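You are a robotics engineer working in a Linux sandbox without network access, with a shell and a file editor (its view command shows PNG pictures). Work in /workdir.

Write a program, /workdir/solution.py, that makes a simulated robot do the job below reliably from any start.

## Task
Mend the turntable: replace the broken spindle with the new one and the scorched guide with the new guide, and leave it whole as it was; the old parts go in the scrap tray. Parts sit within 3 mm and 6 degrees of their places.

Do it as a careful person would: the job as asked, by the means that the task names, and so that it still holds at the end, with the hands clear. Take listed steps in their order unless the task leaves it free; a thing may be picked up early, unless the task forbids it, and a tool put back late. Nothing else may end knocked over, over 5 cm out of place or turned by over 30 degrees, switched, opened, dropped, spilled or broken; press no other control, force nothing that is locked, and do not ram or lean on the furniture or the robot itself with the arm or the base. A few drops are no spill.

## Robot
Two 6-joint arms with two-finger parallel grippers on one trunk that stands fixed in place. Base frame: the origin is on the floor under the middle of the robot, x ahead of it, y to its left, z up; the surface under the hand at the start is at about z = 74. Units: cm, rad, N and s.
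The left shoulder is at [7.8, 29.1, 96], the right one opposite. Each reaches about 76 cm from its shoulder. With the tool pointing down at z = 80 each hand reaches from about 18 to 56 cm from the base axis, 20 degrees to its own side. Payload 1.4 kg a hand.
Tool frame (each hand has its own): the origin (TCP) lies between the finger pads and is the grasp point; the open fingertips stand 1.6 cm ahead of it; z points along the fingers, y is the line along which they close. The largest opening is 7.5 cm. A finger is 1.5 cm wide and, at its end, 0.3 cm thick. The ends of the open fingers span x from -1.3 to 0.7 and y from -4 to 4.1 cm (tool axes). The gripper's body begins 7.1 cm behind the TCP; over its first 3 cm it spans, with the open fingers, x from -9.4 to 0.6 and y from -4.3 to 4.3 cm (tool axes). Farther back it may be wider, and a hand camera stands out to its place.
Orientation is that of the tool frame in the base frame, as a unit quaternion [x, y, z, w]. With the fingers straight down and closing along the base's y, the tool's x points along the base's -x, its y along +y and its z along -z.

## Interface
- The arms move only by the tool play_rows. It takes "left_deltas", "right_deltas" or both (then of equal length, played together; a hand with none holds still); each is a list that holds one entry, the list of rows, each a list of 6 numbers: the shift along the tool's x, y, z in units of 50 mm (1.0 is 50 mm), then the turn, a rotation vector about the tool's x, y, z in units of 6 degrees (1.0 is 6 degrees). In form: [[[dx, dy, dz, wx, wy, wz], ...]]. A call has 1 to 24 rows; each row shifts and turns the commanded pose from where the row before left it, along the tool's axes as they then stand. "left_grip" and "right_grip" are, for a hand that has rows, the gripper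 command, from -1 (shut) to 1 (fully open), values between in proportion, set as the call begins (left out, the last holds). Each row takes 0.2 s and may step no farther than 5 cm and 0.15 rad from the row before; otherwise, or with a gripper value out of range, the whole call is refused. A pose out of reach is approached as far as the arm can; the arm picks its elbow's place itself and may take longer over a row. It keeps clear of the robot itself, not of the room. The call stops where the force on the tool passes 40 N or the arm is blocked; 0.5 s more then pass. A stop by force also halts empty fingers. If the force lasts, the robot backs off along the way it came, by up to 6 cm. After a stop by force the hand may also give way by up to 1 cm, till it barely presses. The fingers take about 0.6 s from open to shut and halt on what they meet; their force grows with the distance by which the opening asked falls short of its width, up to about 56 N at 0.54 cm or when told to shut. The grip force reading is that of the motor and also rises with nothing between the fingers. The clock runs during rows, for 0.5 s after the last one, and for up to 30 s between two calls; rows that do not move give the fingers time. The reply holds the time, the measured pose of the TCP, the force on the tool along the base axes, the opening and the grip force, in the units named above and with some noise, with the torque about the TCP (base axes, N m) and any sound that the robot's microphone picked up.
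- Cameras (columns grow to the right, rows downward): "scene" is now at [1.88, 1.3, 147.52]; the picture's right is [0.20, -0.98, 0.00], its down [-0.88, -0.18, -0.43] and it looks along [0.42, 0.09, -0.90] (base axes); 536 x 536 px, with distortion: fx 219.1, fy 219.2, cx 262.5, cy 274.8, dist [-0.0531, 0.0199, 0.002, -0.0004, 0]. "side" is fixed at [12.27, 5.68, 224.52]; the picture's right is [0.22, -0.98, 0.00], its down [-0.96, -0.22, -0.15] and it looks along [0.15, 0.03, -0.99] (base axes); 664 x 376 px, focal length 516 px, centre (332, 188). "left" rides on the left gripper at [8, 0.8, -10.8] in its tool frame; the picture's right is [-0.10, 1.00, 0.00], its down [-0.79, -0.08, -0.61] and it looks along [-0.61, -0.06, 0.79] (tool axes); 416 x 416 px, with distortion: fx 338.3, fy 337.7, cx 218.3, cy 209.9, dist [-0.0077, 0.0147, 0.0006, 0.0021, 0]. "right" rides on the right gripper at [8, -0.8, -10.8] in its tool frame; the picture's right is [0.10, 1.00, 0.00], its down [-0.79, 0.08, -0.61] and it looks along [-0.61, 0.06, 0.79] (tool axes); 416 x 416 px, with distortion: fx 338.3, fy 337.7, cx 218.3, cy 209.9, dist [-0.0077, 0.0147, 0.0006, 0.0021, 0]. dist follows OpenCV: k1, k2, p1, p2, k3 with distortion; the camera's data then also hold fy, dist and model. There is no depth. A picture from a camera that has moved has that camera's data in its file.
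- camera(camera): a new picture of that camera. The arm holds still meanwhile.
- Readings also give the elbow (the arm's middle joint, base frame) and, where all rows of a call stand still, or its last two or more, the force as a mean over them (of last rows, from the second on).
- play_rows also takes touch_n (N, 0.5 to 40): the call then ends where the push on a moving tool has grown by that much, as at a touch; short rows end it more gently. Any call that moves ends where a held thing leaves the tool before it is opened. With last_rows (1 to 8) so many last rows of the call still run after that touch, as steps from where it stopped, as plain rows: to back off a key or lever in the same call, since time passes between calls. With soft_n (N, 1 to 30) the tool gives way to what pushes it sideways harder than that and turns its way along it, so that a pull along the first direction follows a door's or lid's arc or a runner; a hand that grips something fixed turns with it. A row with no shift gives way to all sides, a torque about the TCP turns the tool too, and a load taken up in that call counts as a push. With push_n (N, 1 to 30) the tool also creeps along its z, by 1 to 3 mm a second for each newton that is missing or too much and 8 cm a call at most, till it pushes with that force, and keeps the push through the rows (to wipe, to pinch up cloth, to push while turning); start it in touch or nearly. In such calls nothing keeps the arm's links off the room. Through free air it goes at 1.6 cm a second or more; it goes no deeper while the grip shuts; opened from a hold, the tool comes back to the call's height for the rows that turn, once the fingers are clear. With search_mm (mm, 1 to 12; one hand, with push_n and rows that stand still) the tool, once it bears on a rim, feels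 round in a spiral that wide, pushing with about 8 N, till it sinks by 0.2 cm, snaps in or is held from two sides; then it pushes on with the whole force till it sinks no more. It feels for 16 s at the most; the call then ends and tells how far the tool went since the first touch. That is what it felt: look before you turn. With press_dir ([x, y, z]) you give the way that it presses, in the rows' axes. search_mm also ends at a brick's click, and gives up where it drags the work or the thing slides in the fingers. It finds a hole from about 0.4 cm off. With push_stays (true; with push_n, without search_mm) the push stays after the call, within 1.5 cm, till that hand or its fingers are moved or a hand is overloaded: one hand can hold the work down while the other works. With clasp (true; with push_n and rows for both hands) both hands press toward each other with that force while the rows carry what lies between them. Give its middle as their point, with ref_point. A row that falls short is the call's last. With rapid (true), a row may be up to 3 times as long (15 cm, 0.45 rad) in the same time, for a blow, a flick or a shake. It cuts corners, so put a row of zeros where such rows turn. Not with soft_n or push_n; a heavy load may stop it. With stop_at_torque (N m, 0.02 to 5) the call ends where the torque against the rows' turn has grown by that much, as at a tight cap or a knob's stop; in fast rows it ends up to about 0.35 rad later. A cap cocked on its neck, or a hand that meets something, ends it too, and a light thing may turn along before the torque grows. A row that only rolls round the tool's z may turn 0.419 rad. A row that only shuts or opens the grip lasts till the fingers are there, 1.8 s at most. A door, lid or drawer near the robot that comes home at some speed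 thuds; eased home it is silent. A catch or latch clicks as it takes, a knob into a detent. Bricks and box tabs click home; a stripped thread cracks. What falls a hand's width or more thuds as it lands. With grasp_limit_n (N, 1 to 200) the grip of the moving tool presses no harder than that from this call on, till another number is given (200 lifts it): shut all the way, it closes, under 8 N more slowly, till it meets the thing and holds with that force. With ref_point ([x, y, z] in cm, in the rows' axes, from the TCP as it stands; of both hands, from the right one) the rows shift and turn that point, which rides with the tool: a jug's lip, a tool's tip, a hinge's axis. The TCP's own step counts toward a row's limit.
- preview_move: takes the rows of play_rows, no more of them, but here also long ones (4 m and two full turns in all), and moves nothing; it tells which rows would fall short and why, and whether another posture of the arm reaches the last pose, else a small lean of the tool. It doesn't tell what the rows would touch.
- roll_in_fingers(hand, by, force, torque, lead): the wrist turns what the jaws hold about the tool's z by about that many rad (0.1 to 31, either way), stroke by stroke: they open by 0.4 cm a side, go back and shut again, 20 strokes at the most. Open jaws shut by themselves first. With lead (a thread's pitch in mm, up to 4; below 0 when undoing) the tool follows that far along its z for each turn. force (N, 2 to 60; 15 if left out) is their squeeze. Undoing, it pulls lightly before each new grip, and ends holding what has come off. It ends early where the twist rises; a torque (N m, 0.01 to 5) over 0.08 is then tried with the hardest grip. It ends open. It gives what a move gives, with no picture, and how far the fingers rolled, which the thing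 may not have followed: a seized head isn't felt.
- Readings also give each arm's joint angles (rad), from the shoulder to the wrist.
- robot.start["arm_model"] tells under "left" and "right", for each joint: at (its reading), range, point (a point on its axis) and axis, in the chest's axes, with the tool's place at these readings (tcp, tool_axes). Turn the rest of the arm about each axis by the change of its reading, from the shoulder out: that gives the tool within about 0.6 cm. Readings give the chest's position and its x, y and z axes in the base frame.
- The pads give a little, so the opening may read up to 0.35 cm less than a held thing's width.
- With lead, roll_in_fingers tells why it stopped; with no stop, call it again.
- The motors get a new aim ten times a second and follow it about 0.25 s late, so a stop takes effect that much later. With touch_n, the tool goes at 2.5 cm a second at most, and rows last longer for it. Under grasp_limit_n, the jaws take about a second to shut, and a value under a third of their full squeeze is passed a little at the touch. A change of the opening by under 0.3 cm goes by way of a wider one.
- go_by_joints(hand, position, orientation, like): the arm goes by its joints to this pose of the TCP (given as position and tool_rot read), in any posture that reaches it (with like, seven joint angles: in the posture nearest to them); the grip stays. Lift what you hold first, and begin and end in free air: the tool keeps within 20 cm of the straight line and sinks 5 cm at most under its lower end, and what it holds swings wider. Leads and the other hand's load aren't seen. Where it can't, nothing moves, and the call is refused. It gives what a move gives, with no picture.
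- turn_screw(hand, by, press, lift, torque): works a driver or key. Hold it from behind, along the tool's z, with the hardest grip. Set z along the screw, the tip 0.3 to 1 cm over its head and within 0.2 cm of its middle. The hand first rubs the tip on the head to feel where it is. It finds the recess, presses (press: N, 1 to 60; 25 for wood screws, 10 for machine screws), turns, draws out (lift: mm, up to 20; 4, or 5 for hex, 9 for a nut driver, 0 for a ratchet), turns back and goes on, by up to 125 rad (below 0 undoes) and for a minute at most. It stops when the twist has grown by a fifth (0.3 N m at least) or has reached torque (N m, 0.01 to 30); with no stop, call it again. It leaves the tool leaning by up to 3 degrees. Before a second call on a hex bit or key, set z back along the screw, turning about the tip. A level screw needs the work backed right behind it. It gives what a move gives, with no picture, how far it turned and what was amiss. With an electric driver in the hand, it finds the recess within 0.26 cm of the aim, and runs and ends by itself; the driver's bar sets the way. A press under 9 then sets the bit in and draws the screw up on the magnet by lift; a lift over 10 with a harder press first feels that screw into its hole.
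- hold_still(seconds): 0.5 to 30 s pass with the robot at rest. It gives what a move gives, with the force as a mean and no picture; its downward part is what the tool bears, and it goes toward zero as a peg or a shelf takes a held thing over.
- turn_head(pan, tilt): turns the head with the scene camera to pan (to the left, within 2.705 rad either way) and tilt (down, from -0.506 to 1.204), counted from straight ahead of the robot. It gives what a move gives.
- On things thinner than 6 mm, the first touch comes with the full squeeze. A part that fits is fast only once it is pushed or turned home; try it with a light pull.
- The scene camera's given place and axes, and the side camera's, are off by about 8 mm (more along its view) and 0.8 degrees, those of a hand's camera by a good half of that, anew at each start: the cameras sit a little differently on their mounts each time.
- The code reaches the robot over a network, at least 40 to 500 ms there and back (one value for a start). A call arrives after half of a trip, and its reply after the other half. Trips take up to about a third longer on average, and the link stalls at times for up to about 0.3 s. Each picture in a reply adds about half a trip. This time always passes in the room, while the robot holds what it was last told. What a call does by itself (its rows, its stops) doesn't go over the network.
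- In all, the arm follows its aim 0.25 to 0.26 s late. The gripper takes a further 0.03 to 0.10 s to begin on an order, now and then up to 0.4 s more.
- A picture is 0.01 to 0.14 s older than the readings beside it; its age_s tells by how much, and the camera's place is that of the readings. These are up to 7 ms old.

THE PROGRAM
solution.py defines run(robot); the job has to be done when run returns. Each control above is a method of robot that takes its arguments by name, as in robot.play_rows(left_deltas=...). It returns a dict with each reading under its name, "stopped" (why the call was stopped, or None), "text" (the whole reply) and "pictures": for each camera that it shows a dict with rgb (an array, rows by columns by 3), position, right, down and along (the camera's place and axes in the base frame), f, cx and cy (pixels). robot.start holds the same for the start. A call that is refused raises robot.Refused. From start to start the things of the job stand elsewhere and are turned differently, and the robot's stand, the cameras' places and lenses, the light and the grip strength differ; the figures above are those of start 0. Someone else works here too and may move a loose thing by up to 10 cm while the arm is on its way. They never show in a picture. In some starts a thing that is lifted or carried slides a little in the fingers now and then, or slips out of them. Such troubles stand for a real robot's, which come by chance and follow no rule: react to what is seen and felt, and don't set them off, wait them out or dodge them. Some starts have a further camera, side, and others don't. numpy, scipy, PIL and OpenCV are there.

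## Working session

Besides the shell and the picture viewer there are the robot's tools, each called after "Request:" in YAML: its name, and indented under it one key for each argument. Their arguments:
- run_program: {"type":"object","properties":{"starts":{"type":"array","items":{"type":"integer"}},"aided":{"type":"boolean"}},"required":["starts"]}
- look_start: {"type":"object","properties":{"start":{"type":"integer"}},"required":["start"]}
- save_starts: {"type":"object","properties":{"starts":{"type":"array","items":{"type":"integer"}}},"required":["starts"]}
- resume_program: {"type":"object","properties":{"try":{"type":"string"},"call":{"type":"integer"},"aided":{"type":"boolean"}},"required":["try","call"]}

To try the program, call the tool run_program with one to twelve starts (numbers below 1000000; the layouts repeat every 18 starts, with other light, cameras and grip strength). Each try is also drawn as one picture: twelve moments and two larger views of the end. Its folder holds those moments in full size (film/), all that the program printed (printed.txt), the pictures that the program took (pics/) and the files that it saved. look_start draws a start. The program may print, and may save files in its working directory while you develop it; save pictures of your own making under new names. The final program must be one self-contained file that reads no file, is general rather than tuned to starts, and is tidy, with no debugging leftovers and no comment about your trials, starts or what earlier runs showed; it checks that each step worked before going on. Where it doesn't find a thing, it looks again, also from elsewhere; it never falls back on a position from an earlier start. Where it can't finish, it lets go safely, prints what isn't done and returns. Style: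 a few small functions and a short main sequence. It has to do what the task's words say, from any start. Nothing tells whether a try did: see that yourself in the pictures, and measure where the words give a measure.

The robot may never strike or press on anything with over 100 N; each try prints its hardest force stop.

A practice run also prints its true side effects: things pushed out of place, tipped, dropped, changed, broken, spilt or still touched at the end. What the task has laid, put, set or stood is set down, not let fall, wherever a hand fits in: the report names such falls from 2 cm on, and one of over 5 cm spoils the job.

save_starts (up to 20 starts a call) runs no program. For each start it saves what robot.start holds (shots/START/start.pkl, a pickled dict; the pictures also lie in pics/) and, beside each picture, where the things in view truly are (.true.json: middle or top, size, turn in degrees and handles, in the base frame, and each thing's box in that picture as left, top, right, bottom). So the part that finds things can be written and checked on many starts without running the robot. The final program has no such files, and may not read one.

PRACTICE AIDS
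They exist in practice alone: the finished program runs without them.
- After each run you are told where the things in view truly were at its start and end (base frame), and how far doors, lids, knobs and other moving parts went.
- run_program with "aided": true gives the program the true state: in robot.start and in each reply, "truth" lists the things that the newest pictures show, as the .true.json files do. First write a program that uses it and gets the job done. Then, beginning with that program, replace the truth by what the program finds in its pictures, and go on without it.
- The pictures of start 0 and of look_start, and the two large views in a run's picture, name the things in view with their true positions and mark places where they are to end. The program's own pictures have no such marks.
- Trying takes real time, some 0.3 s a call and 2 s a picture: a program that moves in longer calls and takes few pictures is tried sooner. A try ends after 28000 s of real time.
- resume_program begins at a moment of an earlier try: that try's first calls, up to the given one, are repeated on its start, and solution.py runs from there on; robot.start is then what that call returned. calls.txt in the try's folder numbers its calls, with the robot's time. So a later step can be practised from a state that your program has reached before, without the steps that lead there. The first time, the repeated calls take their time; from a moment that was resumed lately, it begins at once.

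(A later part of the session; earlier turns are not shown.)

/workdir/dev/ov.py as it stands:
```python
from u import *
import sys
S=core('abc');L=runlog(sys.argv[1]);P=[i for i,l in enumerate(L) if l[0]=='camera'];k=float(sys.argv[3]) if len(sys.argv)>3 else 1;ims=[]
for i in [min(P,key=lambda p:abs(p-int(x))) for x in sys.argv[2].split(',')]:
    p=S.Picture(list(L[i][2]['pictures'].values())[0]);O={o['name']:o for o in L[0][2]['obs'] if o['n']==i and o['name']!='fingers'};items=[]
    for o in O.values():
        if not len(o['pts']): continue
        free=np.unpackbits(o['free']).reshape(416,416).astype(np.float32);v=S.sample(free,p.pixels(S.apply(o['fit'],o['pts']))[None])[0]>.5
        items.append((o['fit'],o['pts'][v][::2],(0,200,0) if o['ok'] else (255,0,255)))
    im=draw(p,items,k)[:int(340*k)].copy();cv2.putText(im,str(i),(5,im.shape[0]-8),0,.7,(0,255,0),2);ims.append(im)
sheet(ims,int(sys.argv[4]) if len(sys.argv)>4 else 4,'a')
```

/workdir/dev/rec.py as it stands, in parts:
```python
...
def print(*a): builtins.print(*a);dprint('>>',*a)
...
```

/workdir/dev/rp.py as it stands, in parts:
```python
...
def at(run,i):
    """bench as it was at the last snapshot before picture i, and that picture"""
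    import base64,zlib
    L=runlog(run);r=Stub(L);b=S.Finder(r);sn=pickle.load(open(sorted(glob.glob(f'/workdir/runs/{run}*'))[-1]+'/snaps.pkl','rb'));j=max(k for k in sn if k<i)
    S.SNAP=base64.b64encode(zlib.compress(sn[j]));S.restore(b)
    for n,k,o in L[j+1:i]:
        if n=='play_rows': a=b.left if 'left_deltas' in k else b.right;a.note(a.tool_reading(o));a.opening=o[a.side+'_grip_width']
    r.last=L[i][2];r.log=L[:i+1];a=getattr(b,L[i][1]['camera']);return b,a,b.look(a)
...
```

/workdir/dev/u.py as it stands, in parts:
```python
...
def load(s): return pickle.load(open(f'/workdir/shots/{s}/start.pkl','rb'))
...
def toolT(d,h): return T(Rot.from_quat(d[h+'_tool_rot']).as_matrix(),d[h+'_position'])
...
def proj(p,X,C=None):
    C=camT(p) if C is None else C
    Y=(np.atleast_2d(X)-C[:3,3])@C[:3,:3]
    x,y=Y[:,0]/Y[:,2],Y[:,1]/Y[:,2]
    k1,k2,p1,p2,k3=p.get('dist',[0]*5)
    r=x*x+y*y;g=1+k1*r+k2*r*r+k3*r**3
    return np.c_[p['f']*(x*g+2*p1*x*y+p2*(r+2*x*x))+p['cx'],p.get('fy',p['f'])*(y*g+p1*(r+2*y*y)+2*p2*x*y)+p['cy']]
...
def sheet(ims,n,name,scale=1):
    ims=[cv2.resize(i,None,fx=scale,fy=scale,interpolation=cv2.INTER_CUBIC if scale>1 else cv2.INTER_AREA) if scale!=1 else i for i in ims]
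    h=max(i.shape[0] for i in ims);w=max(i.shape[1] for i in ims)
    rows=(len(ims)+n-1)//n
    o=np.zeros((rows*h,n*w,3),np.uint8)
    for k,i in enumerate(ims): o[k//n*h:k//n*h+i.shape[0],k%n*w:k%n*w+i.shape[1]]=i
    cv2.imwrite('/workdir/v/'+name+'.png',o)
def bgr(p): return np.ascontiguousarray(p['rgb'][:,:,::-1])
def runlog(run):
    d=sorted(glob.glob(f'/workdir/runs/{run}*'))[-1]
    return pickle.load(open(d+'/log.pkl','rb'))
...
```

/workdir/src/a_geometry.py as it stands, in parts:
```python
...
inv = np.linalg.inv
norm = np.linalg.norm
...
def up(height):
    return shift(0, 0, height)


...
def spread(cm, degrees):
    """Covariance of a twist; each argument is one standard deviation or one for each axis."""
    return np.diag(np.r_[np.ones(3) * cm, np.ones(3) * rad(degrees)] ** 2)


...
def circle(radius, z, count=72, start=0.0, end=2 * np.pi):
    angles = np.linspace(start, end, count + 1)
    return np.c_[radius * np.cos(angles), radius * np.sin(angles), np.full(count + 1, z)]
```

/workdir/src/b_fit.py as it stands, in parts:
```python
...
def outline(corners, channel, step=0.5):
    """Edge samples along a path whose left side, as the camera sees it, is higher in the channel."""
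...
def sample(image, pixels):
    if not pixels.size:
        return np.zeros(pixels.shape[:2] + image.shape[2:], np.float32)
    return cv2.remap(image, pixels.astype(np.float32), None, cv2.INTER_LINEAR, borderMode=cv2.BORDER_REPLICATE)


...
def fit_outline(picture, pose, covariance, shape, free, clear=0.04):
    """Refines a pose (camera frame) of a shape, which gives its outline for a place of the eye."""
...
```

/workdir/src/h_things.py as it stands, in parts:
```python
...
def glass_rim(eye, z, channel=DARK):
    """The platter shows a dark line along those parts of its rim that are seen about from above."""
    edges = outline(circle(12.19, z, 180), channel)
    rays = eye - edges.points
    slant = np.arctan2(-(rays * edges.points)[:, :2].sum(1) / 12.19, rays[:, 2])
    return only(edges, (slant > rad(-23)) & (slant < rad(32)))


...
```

View /workdir/v/a.png

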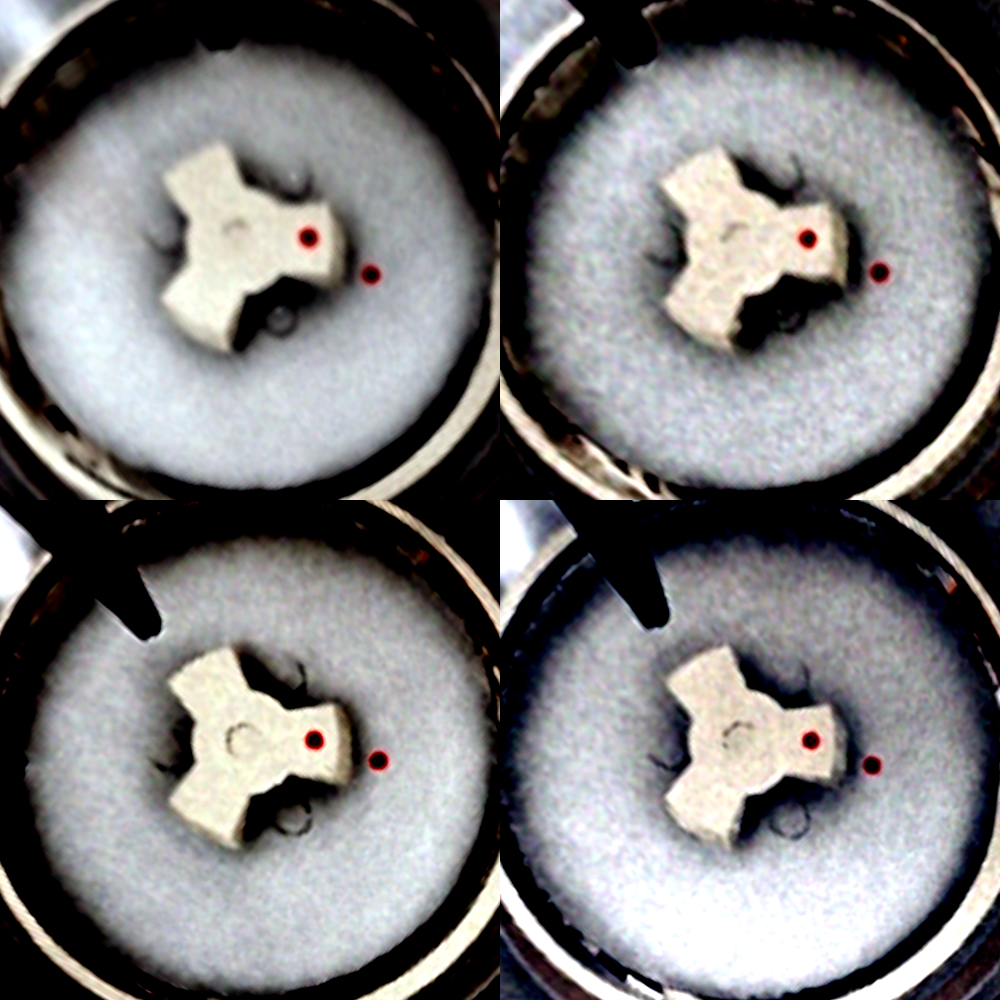

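```bash
cd /workdir/dev && cat > t.py <<'E'
from rp import *
import sys
for d in sorted(glob.glob('/workdir/runs/03[3-6]*')):
    L=pickle.load(open(d+'/log.pkl','rb'));held=False;out=[];prev=None
    for i,(n,k,o) in enumerate(L):
        t=[t for t in o.get('truth',[]) if t['name']=='glass platter']
        if n!='play_rows' or 'left_deltas' not in k: continue
        if 'left_grip' in k:
            held=k['left_grip']==-1 and k['grasp_limit_n']==200
            if out: print(d[-10:],' '.join(out));out=[];prev=None
        if held and t:
            t=t[0];Tt=toolT(o,'left');c=np.array(t['centre']);v=Tt[:3,3]-c;y=Tt[:3,1]*np.sign(Tt[:2,1]@v[:2]);a=np.degrees(np.arctan2(y[1],y[0]))
            cur=(round((a-(t['yaw']+90))%360),round(float(np.cross(y[:2]/np.linalg.norm(y[:2]),-v[:2])),1),o['left_grip_width'])
            if prev is None or abs(cur[0]-prev[0])>1.5 or abs(cur[1]-prev[1])>.35 or abs(cur[2]-prev[2])>.03: out.append('#%d a%d t%.1f w%.2f |'%(i,*cur));prev=cur
    if out: print(d[-10:],' '.join(out))
E
python t.py 2>&1 | grep -v Warn | cut -c1-260
```

```text
  cur=(round((a-(t['yaw']+90))%360),round(float(np.cross(y[:2]/np.linalg.norm(y[:2]),-v[:2])),1),o['left_grip_width'])
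035_start3 #42 a226 t-0.0 w0.69 | #43 a229 t0.6 w0.69 | #49 a227 t0.5 w0.69 |
035_start3 #195 a223 t0.5 w0.53 | #202 a221 t0.2 w0.43 |
035_start3 #212 a222 t0.9 w0.41 |
035_start3 #232 a133 t0.2 w0.54 | #233 a131 t-0.0 w0.54 | #244 a135 t0.8 w0.53 |
035_start3 #258 a132 t0.2 w0.55 | #265 a135 t0.8 w0.53 |
035_start4 #38 a131 t-1.6 w0.58 | #43 a132 t-1.1 w0.76 | #44 a131 t-1.3 w0.58 | #45 a131 t-1.3 w0.40 | #46 a132 t-0.9 w0.40 | #47 a133 t-0.8 w0.36 |
035_start4 #185 a114 t-1.6 w0.50 | #192 a115 t-1.4 w0.47 | #194 a115 t-1.3 w0.43 |
035_start4 #206 a113 t-1.6 w0.40 | #216 a116 t-1.2 w0.40 |
035_start4 #231 a95 t-2.8 w0.40 | #239 a93 t-2.9 w0.40 | #243 a96 t-2.5 w0.40 |
035_start4 #258 a82 t-2.4 w0.61 | #264 a81 t-2.0 w0.61 | #266 a82 t-2.4 w0.61 | #268 a84 t-1.8 w0.61 | #269 a82 t-2.2 w0.54 |
035_start5 #39 a88 t-0.3 w0.72 | #40 a83 t-1.1 w0.68 | #47 a82 t-1.5 w0.68 | #49 a83 t-1.1 w0.65 |
035_start8 #41 a102 t-0.5 w0.63 | #42 a99 t-1.0 w0.58 | #47 a97 t-1.3 w0.46 | #51 a98 t-1.1 w0.43 |
035_start8 #175 a98 t-0.8 w0.40 | #181 a98 t-1.5 w0.49 | #183 a97 t-1.4 w0.53 | #185 a99 t-0.7 w0.43 | #187 a99 t-0.8 w0.34 |
036_start3 #42 a137 t0.3 w0.58 | #46 a135 t0.6 w0.58 |
036_start3 #203 a136 t0.8 w0.50 | #207 a138 t0.4 w0.50 | #210 a136 t0.1 w0.50 |
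036_start3 #228 a76 t0.4 w0.49 |
036_start4 #39 a132 t-1.4 w0.68 | #40 a129 t-1.7 w0.68 | #42 a128 t-1.1 w0.68 | #43 a128 t-1.5 w0.68 |
036_start4 #255 a134 t-1.9 w0.43 | #259 a134 t-2.4 w0.43 | #266 a134 t-2.8 w0.43 |
036_start5 #40 a85 t-0.7 w0.49 |
036_start5 #295 a85 t-0.8 w0.49 |
036_start8 #43 a99 t-1.0 w0.45 | #46 a98 t1.7 w0.00 |
036_start8 #65 a91 t-0.3 w0.72 | #69 a90 t-0.5 w0.61 | #71 a88 t-0.8 w0.61 | #72 a90 t-0.4 w0.61 | #73 a90 t-0.5 w0.53 |
036_start8 #210 a85 t-1.0 w0.54 | #216 a83 t-1.3 w0.53 |
```

```bash
cd /workdir/dev && cat > bias.py <<'E'
from rp import *
import sys
HUB={0:(38,8),1:(38,13),2:(48,3),3:(43,3),4:(48,-7),5:(33,-2),6:(43,-2),7:(43,13),8:(38,-7),9:(43,-7),10:(48,13),11:(43,8),12:(48,-7),13:(43,8),14:(43,3),15:(48,3),16:(38,13),17:(43,13)}
name=sys.argv[2];rows=[]
for d in sorted(glob.glob('/workdir/runs/%s*'%sys.argv[1])):
    L=pickle.load(open(d+'/log.pkl','rb'));h=HUB[int(d.split('start')[1])%18];base=None
    for ob in L[0][2]['obs']:
        if not ob['ok']: continue
        if ob['name']=='base' and not ob['usual']: base=ob
        if ob['name']!=name or base is None or np.linalg.norm(ob['cam'][:3,3]-base['cam'][:3,3])>.5: continue
        t=[t for t in L[ob['n']][2].get('truth',[]) if t['name']==name]
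        if not t: continue
        t=t[0];c=np.array(t['centre'])-[*h,79]
        if 'spindle' in name: c[1]+=.2
        if np.hypot(*c[:2])>2 or t['tilt']>float(sys.argv[3]): continue
        e=ob['pose']@[0,0,{'glass platter':-1.15,'new spindle':-1.3}.get(name,0),1];e=e[:3]-base['pose'][:3,3]-c
        v=ob['pose'][:3,3]-ob['cam'][:3,3];u=v[:2]/np.linalg.norm(v[:2])
        rows.append([e[:2]@u,u[0]*e[1]-u[1]*e[0],e[2],e[0],e[1]])
        if len(sys.argv)>4: print(d[-10:],ob['n'],list(L[ob['n']][2]['pictures'])[0][0],'view',v.round(0),'c',c.round(1),'along,lat,z,x,y',np.round(rows[-1],2))
R=np.array(rows);print(name,len(R),R.mean(0),R.std(0),t['size'],t['foot_top_z'])
E
python bias.py 036 'glass platter' 3 v; python bias.py 036 'new guide' 0 v;  python bias.py 036 'scorched guide' 0;python bias.py 036 'new spindle' 1 v
```

```text
036_start3 209 r view [ 17.  16. -23.] c [-0.5 -0.1  6.5] along,lat,z,x,y [0.11 0.06 0.09 0.04 0.12]
036_start3 214 r view [ 18.  15. -27.] c [ 0.3 -0.2  3.1] along,lat,z,x,y [0.07 0.07 0.05 0.01 0.1 ]
036_start3 215 r view [ 18.  15. -27.] c [ 0.3 -0.2  3.1] along,lat,z,x,y [0.07 0.07 0.04 0.01 0.1 ]
036_start3 221 r view [ 18.  16. -28.] c [-0.1  0.1  2.1] along,lat,z,x,y [ 0.07  0.12  0.02 -0.03  0.14]
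036_start3 235 r view [ 18.  16. -27.] c [ 0.4 -0.1  2.7] along,lat,z,x,y [ 0.05  0.1   0.16 -0.02  0.11]
036_start3 238 r view [ 18.  16. -27.] c [ 0.4 -0.2  2.8] along,lat,z,x,y [ 0.05  0.18  0.14 -0.08  0.17]
036_start3 244 r view [ 18.  16. -28.] c [ 0.  -0.1  2.1] along,lat,z,x,y [ 0.09  0.17 -0.   -0.04  0.18]
036_start4 260 r view [ 21.  11. -24.] c [0.1 0.6 6.1] along,lat,z,x,y [ 0.04  0.2   0.24 -0.06  0.2 ]
036_start4 265 r view [ 21.  10. -27.] c [ 0.4 -0.3  3. ] along,lat,z,x,y [ 0.03  0.2   0.1  -0.07  0.2 ]
036_start4 271 r view [ 21.  10. -27.] c [ 0.2 -0.4  3. ] along,lat,z,x,y [0.1  0.18 0.12 0.01 0.2 ]
036_start4 277 r view [ 21.  11. -28.] c [ 0.  -0.1  2.1] along,lat,z,x,y [ 0.06  0.15  0.02 -0.02  0.16]
036_start5 305 r view [ 11.  11. -26.] c [ 0.4 -0.1  3. ] along,lat,z,x,y [ 0.03  0.09 -0.02 -0.04  0.08]
036_start5 307 r view [ 11.  11. -26.] c [ 0.3 -0.3  3. ] along,lat,z,x,y [ 0.11  0.18 -0.01 -0.05  0.21]
036_start5 314 r view [ 11.  11. -27.] c [-0.1 -0.1  2.1] along,lat,z,x,y [ 0.17  0.23 -0.03 -0.05  0.28]
036_start8 218 r view [ 13.   9. -26.] c [ 0.2 -0.2  3. ] along,lat,z,x,y [0.19 0.12 0.1  0.09 0.21]
036_start8 221 r view [ 13.   9. -26.] c [ 0.3 -0.4  3.1] along,lat,z,x,y [0.21 0.14 0.08 0.09 0.23]
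036_start8 231 r view [ 13.   9. -27.] c [-0.2 -0.2  2.1] along,lat,z,x,y [0.25 0.16 0.01 0.11 0.27]
glass platter 17 [ 0.1   0.14  0.07 -0.01  0.17] [0.06 0.05 0.07 0.06 0.06] [24.7, 24.3, 2.4] [79.9, 82.2]
036_start3 182 r view [  7.  20. -25.] c [0.2 0.1 3. ] along,lat,z,x,y [-0.04  0.11  0.26 -0.12 -0.  ]
036_start3 186 r view [  7.  20. -27.] c [0.4 0.  0.7] along,lat,z,x,y [-0.1   0.06  0.29 -0.09 -0.08]
036_start3 193 r view [  7.  20. -28.] c [0.2 0.  0.2] along,lat,z,x,y [ 0.04  0.09  0.17 -0.07  0.07]
036_start4 226 r view [ 13.  21. -30.] c [ 0.  -0.3  3.1] along,lat,z,x,y [-0.03  0.05  0.21 -0.06 -0.  ]
036_start4 246 r view [ 14.  21. -33.] c [0.1 0.1 0.2] along,lat,z,x,y [ 0.02 -0.03  0.15  0.03  0.01]
036_start5 277 l view [ 12.  -4. -10.] c [ 0.2 -0.3  0.9] along,lat,z,x,y [-0.01  0.05  0.19  0.    0.05]
036_start5 278 r view [  5.  21. -27.] c [ 0.2 -0.3  0.9] along,lat,z,x,y [ 0.04  0.04  0.16 -0.03  0.05]
036_start5 283 r view [  5.  21. -28.] c [0.  0.  0.2] along,lat,z,x,y [ 0.02  0.05  0.06 -0.04  0.03]
036_start8 190 l view [ 12.  -4. -10.] c [ 0.3 -0.2  1.1] along,lat,z,x,y [ 0.08 -0.03  0.16  0.07 -0.06]
036_start8 195 r view [ 17.  20. -33.] c [ 0.3 -0.2  1. ] along,lat,z,x,y [0.02 0.   0.15 0.01 0.02]
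036_start8 201 r view [ 16.  20. -33.] c [0.  0.  0.2] along,lat,z,x,y [ 0.08 -0.03  0.12  0.07  0.04]
new guide 11 [ 0.01  0.03  0.17 -0.02  0.01] [0.05 0.05 0.06 0.06 0.04] [15.2, 15.0, 0.8] [78.8, 79.6]
scorched guide 7 [-0.   -0.05  0.27  0.03 -0.04] [0.03 0.02 0.02 0.03 0.01] [15.2, 15.0, 0.8] [78.8, 79.6]
036_start3 132 l view [ 17. -21. -23.] c [0.2 0.2 1.8] along,lat,z,x,y [ 0.06 -0.07  0.26 -0.01 -0.09]
036_start4 96 l view [ 15. -23. -21.] c [ 0.3 -0.   3. ] along,lat,z,x,y [-0.09 -0.03  0.31 -0.07  0.06]
036_start4 104 l view [ 15. -23. -24.] c [0.  0.2 0.9] along,lat,z,x,y [-0.05 -0.17  0.02 -0.17 -0.05]
036_start4 169 l view [ 16. -23. -21.] c [ 0.3 -0.1  3. ] along,lat,z,x,y [ 0.   -0.15  0.26 -0.12 -0.09]
036_start4 176 r view [10.  1. -9.] c [ 0.2 -0.   1.7] along,lat,z,x,y [-0.03  0.01  0.32 -0.03  0.01]
036_start4 185 r view [ 11.   1. -16.] c [ 0. -0.  0.] along,lat,z,x,y [ 0.1  -0.01  0.14  0.11 -0.  ]
036_start5 96 r view [  3.   5. -14.] c [ 0. -0.  3.] along,lat,z,x,y [ 0.04 -0.06  0.09  0.07 -0.01]
036_start5 102 l view [ 11. -29. -17.] c [0.1 0.2 2. ] along,lat,z,x,y [ 0.21 -1.68  0.77 -1.48 -0.81]
036_start5 143 r view [  5.   7. -12.] c [-0.1 -0.   0.9] along,lat,z,x,y [0.07 0.   0.13 0.04 0.05]
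036_start5 148 r view [  5.   7. -12.] c [0.  0.1 1.7] along,lat,z,x,y [ 0.12 -0.03  0.21  0.09  0.08]
036_start5 149 l view [ 11. -29. -17.] c [0.  0.1 1.7] along,lat,z,x,y [ 0.43 -2.09  0.64 -1.81 -1.13]
036_start5 186 r view [  5.   7. -12.] c [-0.4  0.1  2.9] along,lat,z,x,y [ 0.1  -0.01  0.14  0.07  0.08]
036_start5 194 r view [  5.   7. -11.] c [0.  0.1 1.9] along,lat,z,x,y [ 0.1  -0.01  0.24  0.07  0.08]
036_start5 197 r view [  5.   7. -11.] c [0.  0.1 1.9] along,lat,z,x,y [ 0.09 -0.03  0.27  0.07  0.06]
036_start5 210 r view [  5.   8. -18.] c [ 0. -0.  0.] along,lat,z,x,y [0.15 0.01 0.03 0.08 0.13]
036_start8 120 r view [ 10.   2. -10.] c [-0.2 -0.   2.5] along,lat,z,x,y [-0.    0.03  0.26 -0.01  0.03]
036_start8 129 r view [ 11.   2. -16.] c [ 0. -0.  0.] along,lat,z,x,y [ 0.08 -0.01  0.15  0.08  0.01]
new spindle 17 [ 0.08 -0.25  0.25 -0.18 -0.09] [0.11 0.6  0.19 0.54 0.33] [4.6, 5.4, 2.9] [77.6, 80.5]
```

```bash
cd /workdir/dev && cat > t.py <<'E'
from rp import *
HUB={3:(43,3),4:(48,-7),5:(33,-2),8:(38,-7)}
ims=[]
for run in ('036_start4','036_start3','036_start5','036_start8'):
    L=runlog(run);i=max(j for j,(n,k,o) in enumerate(L) if n=='camera');o=L[i][2];p=list(o['pictures'].values())[0]
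    ob=[x for x in L[0][2]['obs'] if x['name']=='glass platter'][-1];base=[x for x in L[0][2]['obs'] if x['name']=='base' and x['ok']][-1]
    t=[t for t in o['truth'] if t['name']=='glass platter'][0];c=base['pose'][:3,3]+[*(np.array(t['centre'][:2])-HUB[int(run[-1])]),3.27]
    a=np.radians(np.arange(0,360,.3));r=np.arange(13,10.9,-.015)
    X=c+np.stack(np.broadcast_arrays(r[:,None]*np.cos(a),r[:,None]*np.sin(a),0),-1).reshape(-1,3)
    uv=proj(p,X,o['cam']).astype(np.float32).reshape(len(r),len(a),2);im=cv2.remap(bgr(p),uv[...,0],uv[...,1],cv2.INTER_CUBIC)
    for q in ob['pts']: cv2.circle(im,(int(np.degrees(np.arctan2(q[1],q[0]))%360/.3),int((13-12.19)/.015)),1,(0,255,0),-1)
    v=o['cam'][:3,3]-c;cv2.circle(im,(int(np.degrees(np.arctan2(v[1],v[0]))%360/.3),8),6,(0,0,255),-1)
    ims.append(im)
ims.append(None);ims.pop();sheet(ims,1,'a')
E
python t.py; python ov.py 036_start8 231 2 1 && cp ../v/a.png ../v/b.png && python t.py
```

```text
(no output)
```

View /workdir/v/a.png

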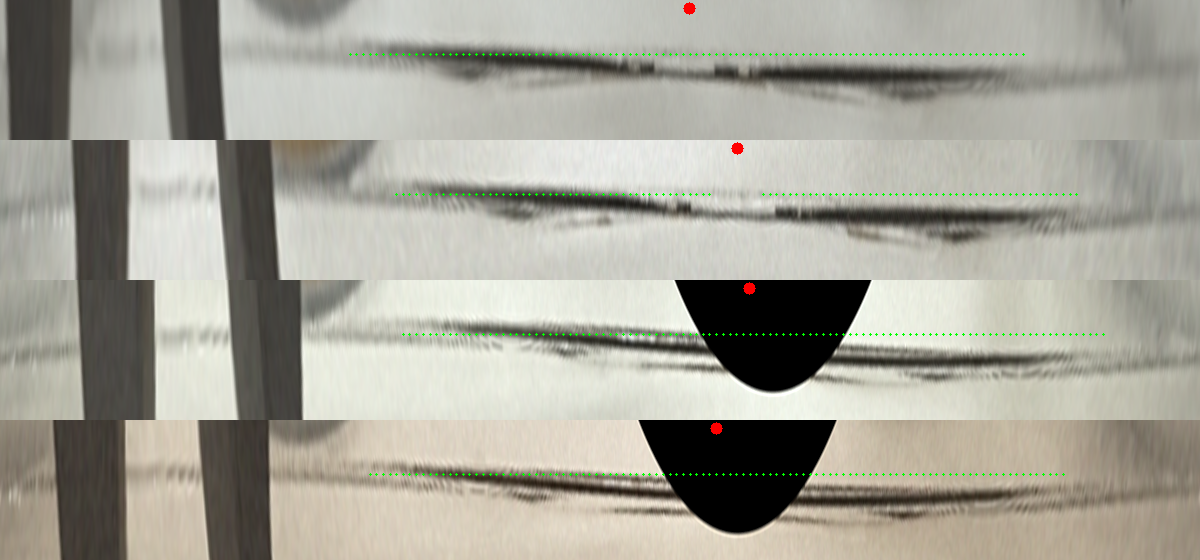

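View /workdir/v/b.png

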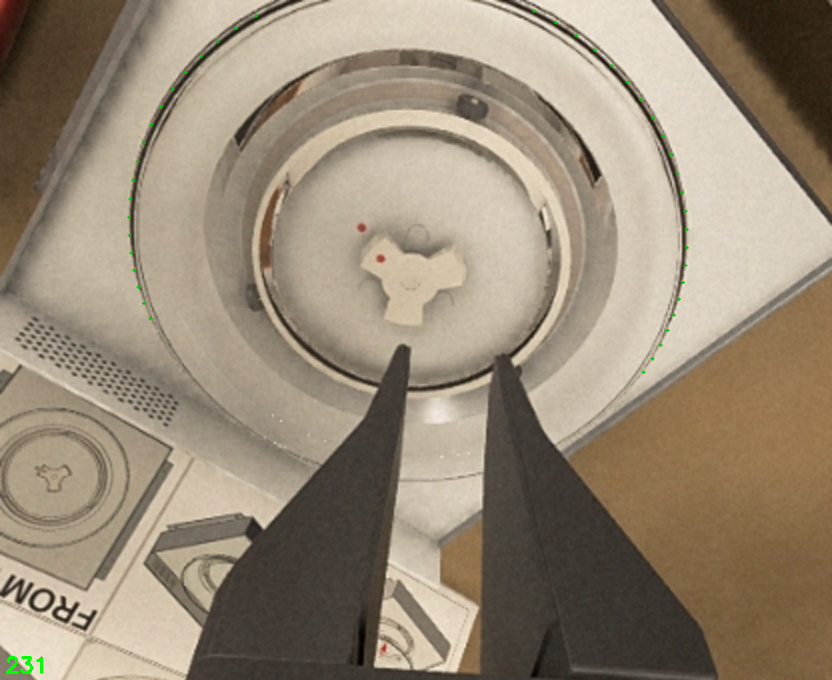

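```bash
cd /workdir/dev && cat > t.py <<'E'
from rp import *
HUB={3:(43,3),4:(48,-7),5:(33,-2),8:(38,-7)}
for run in ('036_start4','036_start3','036_start5','036_start8'):
    L=runlog(run);O=L[0][2]['obs']
    first=[x for x in O if x['name']=='glass platter'][0]['n']
    bs=[t for n,k,o in L for t in o.get('truth',[]) if t['name']=='broken spindle'][0];print(run,bs)
    A=[];B=[]
    for ob in O:
        if ob['n']<=first and ob['ok'] and ob['name'] in ('base','glass platter'):
            b,a,p=at(run,ob['n']);C=ob['cam'];P=ob['pose']@S.up(3.27*(ob['name']=='base'))
            f=S.fit_outline(p,inv(C)@P,S.spread([.5,.5,.5],[.3,.3,.1]),lambda e:S.glass_rim(e,0),p.free)
            c=(C@f.pose)[:3,3]
            # red dot on the floor, seen through the glass
            d=c+ob['pose'][:3,:3]@[0,-3.1,-3.1];g=np.arange(-.6,.61,.02);X=d+np.stack(np.broadcast_arrays(g[:,None],g[None,:],0),-1)
            uv=proj(L[ob['n']][2]['pictures'][a.side],X.reshape(-1,3),C).reshape(len(g),len(g),2);r=S.sample(p.channels[S.RED],uv);r=r-np.median(r);w=np.clip(r-.5*r.max(),0,None)
            e=(X*w[...,None]).sum((0,1))/w.sum()-d;v=d-C[:3,3];s=v[:2]/-v[2]
            if r.max()>.15: print('  ',ob['n'],a.side,'slope',s.round(2),'dot off',e[:2].round(2),round(r.max(),2));A+=[[1,0,s[0]],[0,1,s[1]]];B+=list(e[:2])
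    print(np.linalg.lstsq(np.array(A),np.array(B),rcond=None)[0])
E
python t.py | grep -v "^   pic"
```

```text
036_start4 {'name': 'broken spindle', 'centre': [48.3, -7.2, 79.0], 'size': [4.6, 4.8, 2.9], 'yaw': -90.0, 'tilt': 0, 'foot_top_z': [77.6, 80.5]}
   8 right slope [0.57 0.21] dot off [0.03 0.09] 0.33
   10 right slope [0.4  0.66] dot off [0.06 0.13] 0.26
   12 right slope [ 0.84 -0.19] dot off [0.01 0.07] 0.16
   19 left slope [ 0.21 -0.71] dot off [0.35 0.21] 0.44
   21 left slope [ 0.78 -0.42] dot off [0.06 0.06] 0.19
   23 left slope [ 0.41 -0.84] dot off [0.52 0.04] 0.35
   28 right slope [0.5  0.12] dot off [-0.01  0.01] 0.45
[ 0.19  0.07 -0.09]
036_start3 {'name': 'broken spindle', 'centre': [43.3, 2.8, 79.0], 'size': [4.6, 4.8, 2.9], 'yaw': -90.0, 'tilt': 0, 'foot_top_z': [77.6, 80.5]}
   5 left slope [ 0.57 -0.43] dot off [0.26 0.21] 0.2
   8 right slope [0.34 0.46] dot off [0.04 0.07] 0.34
   10 right slope [0.2  0.72] dot off [0.04 0.09] 0.29
   12 right slope [ 0.81 -0.24] dot off [0.02 0.04] 0.28
   19 left slope [ 0.5  -0.48] dot off [0.56 0.5 ] 0.26
   21 left slope [0.56 0.03] dot off [0.04 0.03] 0.21
   23 left slope [ 0.32 -0.59] dot off [0.49 0.37] 0.45
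   28 right slope [0.51 0.15] dot off [0.02 0.05] 0.35
[ 0.3   0.16 -0.24]
036_start5 {'name': 'broken spindle', 'centre': [33.3, -2.2, 79.0], 'size': [4.6, 4.8, 2.9], 'yaw': -90.0, 'tilt': 0, 'foot_top_z': [77.6, 80.5]}
   5 left slope [ 0.24 -0.59] dot off [0.41 0.37] 0.52
   8 right slope [0.45 0.39] dot off [0.04 0.08] 0.46
   10 right slope [-0.04  0.49] dot off [0.   0.08] 0.46
   12 right slope [0.45 0.3 ] dot off [0.04 0.07] 0.45
   19 left slope [ 0.41 -0.58] dot off [0.54 0.41] 0.43
   21 left slope [ 0.4  -0.52] dot off [0.55 0.46] 0.48
   23 left slope [-0.09 -0.66] dot off [-0.13  0.22] 0.46
   29 right slope [0.4  0.32] dot off [0.02 0.07] 0.42
[ 0.23  0.2  -0.16]
036_start8 {'name': 'broken spindle', 'centre': [38.3, -7.2, 79.0], 'size': [4.6, 4.8, 2.9], 'yaw': -90.0, 'tilt': 0, 'foot_top_z': [77.6, 80.5]}
   5 left slope [ 0.4  -0.72] dot off [0.53 0.19] 0.34
   8 right slope [0.52 0.28] dot off [0.03 0.07] 0.41
   10 right slope [0.03 0.48] dot off [0.01 0.1 ] 0.51
   12 right slope [ 0.56 -0.23] dot off [0.05 0.02] 0.34
   19 left slope [ 0.29 -0.64] dot off [0.46 0.3 ] 0.41
   22 left slope [ 0.55 -0.23] dot off [ 0.14 -0.03] 0.35
   24 left slope [ 0.09 -0.92] dot off [ 0.17 -0.12] 0.28
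   29 right slope [0.46 0.24] dot off [0.04 0.06] 0.4
[ 0.18  0.07 -0.01]
```

```bash
cd /workdir/dev && cat > t.py <<'E'
from rp import *
HUB={3:(43,3),4:(48,-7),5:(33,-2),8:(38,-7)}
def dot(L,n,a,p,C,d):
    g=np.arange(-.5,.51,.02);X=d+np.stack(np.broadcast_arrays(g[:,None],g[None,:],0),-1)
    uv=proj(L[n][2]['pictures'][a.side],X.reshape(-1,3),C).reshape(len(g),len(g),2);r=S.sample(p.channels[S.RED],uv);r=r-np.median(r);w=np.clip(r-.5*r.max(),0,None)
    v=d-C[:3,3];return (v[:2]/-v[2]).round(2),((X*w[...,None]).sum((0,1))/w.sum()-d)[:2].round(2),round(float(r.max()),2)
for run in ('036_start4','036_start3','036_start5','036_start8'):
    L=runlog(run);O=L[0][2]['obs']
    ob=[x for x in O if x['name']=='glass platter'][-1];t=[t for t in L[ob['n']][2]['truth'] if t['name']=='glass platter'][0]
    b,a,p=at(run,ob['n']);C=ob['cam'];f=S.fit_outline(p,inv(C)@ob['pose'],S.spread([.5,.5,.5],[.3,.3,.1]),lambda e:S.glass_rim(e,0),p.free);c=(C@f.pose)[:3,3]
    print(run,'rim',c,dot(L,ob['n'],a,p,C,c+[0,-3.1,-3.1]),np.subtract(t['centre'][:2],HUB[int(run[-1])]),t['foot_top_z'])
    for ob in [x for x in O if x['name']=='base' and x['ok'] and not x['usual']][-2:]:
        b,a,p=at(run,ob['n']);C=ob['cam'];f=S.fit_outline(p,inv(C)@ob['pose'],S.spread([.5,.5,.5],[.3,.3,.1]),lambda e:S.outline(S.circle(9.27, 0.46, 120)[::-1], S.PALE),p.free);c=(C@f.pose)[:3,3]
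        print('   ring',ob['n'],a.side,c,ob['pose'][:3,3],dot(L,ob['n'],a,p,C,c+[0,-3.1,.18]))
E
python t.py | grep -v "^   pic"
```

```text
036_start4 rim [47.39 -7.08 82.3 ] (array([0.67, 0.24]), array([0.08, 0.2 ]), 0.24) [ 0.  -0.1] [79.9, 82.2]
   ring 246 right [47.41 -7.14 79.03] [47.41 -7.14 79.03] (array([0.4 , 0.54]), array([0.02, 0.01]), 0.25)
   ring 250 right [47.38 -7.15 79.05] [47.39 -7.14 79.03] (array([0.67, 0.24]), array([0.02, 0.  ]), 0.32)
036_start3 rim [42.46  3.26 82.24] (array([0.57, 0.41]), array([0.04, 0.16]), 0.28) [ 0.  -0.1] [79.9, 82.2]
   ring 193 right [42.47  3.2  79.02] [42.5   3.17 78.99] (array([0.24, 0.6 ]), array([0.02, 0.02]), 0.58)
   ring 198 right [42.48  3.16 79.04] [42.49  3.17 79.  ] (array([0.57, 0.4 ]), array([0.01, 0.01]), 0.39)
036_start5 rim [32.47 -2.09 82.26] (array([0.36, 0.27]), array([0.1 , 0.03]), 0.5) [-0.1 -0.1] [79.9, 82.2]
   ring 283 right [32.61 -2.29 79.02] [32.61 -2.29 79.03] (array([0.18, 0.62]), array([0.02, 0.01]), 0.53)
   ring 289 right [32.61 -2.29 79.04] [32.6  -2.28 79.03] (array([0.37, 0.26]), array([-0.01,  0.01]), 0.62)
036_start8 rim [37.6  -7.39 82.29] (array([0.43, 0.2 ]), array([0.07, 0.15]), 0.47) [-0.2 -0.2] [79.9, 82.2]
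   ring 201 right [37.68 -7.49 79.07] [37.68 -7.48 79.03] (array([0.49, 0.51]), array([-0.01,  0.01]), 0.39)
   ring 205 right [37.67 -7.48 79.04] [37.67 -7.47 79.03] (array([0.44, 0.2 ]), array([-0.03,  0.01]), 0.7)
```

```bash
cd /workdir/dev && cat > t.py <<'E'
from rp import *
ims=[]
for run,i,j in (('036_start4',250,277),('036_start8',205,231)):
    L=runlog(run);a,b=[cv2.cvtColor(L[n][2]['pictures']['right']['rgb'],cv2.COLOR_RGB2GRAY) for n in (i,j)]
    ims.append(np.dstack([a,a,b]))
    for n in (i,j):
        o=[o for _,k,o in L[:n] if 'chest axes' in o][-1];print(n,o['chest position'],o['chest axes'],o['right_joint angles'],o['left_position'],L[n][2]['pictures']['right']['position'])
sheet(ims,2,'a',2)
E
python t.py
```

```text
250 [0.01, -0.01, 95.99] [[1.0, 0.0, 0.0], [0.0, 1.0, 0.0], [0.0, 0.0, 1.0]] [0.546, 0.243, 0.0, 1.398, 1.234, 1.595, 0.002] [32.69, 42.76, 97.29] [ 27.6  -17.91 109.88]
277 [0.01, -0.01, 95.99] [[1.0, 0.0, 0.0], [0.0, 1.0, 0.0], [0.0, 0.0, 1.0]] [0.541, 0.241, 0.0, 1.4, 1.234, 1.595, 0.002] [32.62, 42.59, 97.45] [ 27.61 -18.04 109.87]
205 [-0.01, -0.0, 96.01] [[1.0, 0.0, 0.0], [0.0, 1.0, 0.0], [0.0, 0.0, 1.0]] [0.653, 0.3, 0.0, 1.454, 1.302, 1.543, 0.056] [32.4, 42.15, 97.24] [ 24.84 -15.47 108.38]
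231 [-0.01, -0.0, 96.01] [[1.0, 0.0, 0.0], [0.0, 1.0, 0.0], [0.0, 0.0, 1.0]] [0.649, 0.3, 0.0, 1.45, 1.302, 1.545, 0.054] [32.56, 42.11, 97.19] [ 24.94 -15.52 108.43]
```

View /workdir/v/a.png

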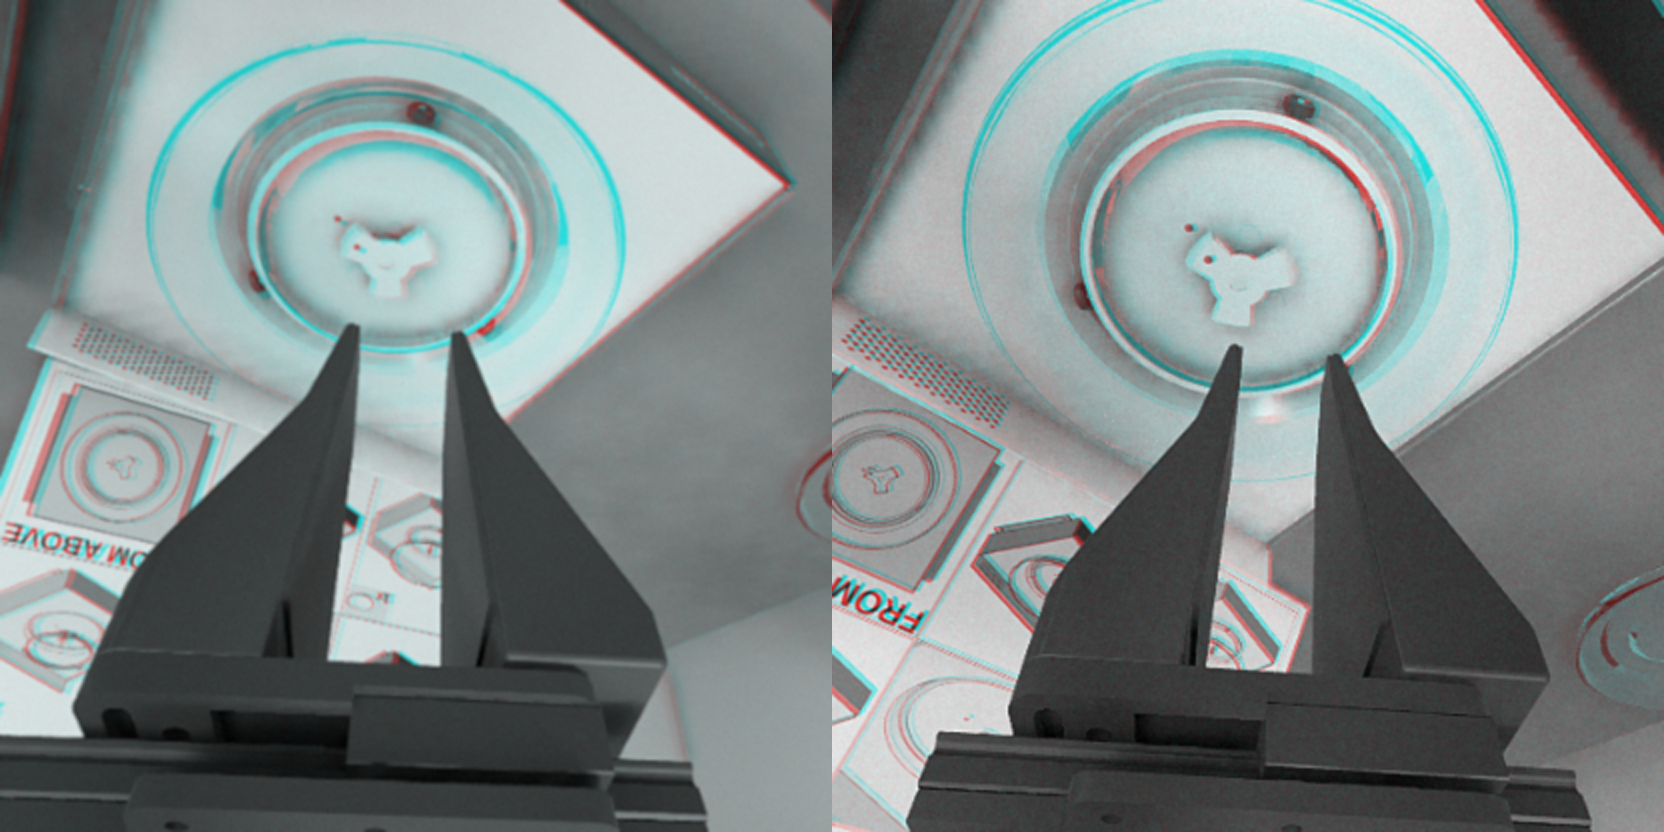

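```bash
cd /workdir/dev && cat > t.py <<'E'
from rp import *
for run,i,j in (('036_start4',249,277),('036_start8',204,231),('036_start5',288,314),('036_start4',211,246)):
    L=runlog(run);prev=None;t0=None;out=[]
    for n in range(i,j):
        o=L[n][2]
        if 'right_joint angles' in o:
            q=np.array(o['right_joint angles'])[[0,1,3,4,5,6]]
            if t0 is None: t0=o['t'];q0=q
            if prev is None or abs(q-prev).max()>0: out.append('%.0fs%s'%(o['t']-t0,((q-q0)*1e3).round().astype(int)));prev=q
    print(run,' '.join(out))
E
python t.py
```

```text
036_start4 0s[0 0 0 0 0 0] 5s[-1  0  0  0  0  0] 15s[-3  0  0  0  0  0] 18s[-3  0  2  0  0  0] 24s[-3 -2  2  0  0  0] 37s[-5 -2  2  0  0  0]
036_start8 0s[0 0 0 0 0 0] 8s[ 0  0 -2  0  0  0] 15s[-2  0 -2  0  0 -2] 23s[-2  0 -2  0  2 -2] 41s[-2  0 -4  0  2 -2] 49s[-4  0 -4  0  2 -2]
036_start5 0s[0 0 0 0 0 0] 8s[0 0 0 0 0 2] 25s[-1  0 -2  0  0  2] 30s[-1  0 -2  0  0  4] 42s[-1  0 -3  0  0  4] 45s[-1  0 -3  0  2  4]
036_start4 0s[0 0 0 0 0 0] 1s[ 0  0 -1  0  0  0] 15s[ 0  0 -3  0  0  0] 45s[ 0  0 -5  0  0  0] 53s[ 0  0 -5  2  0  0]
```

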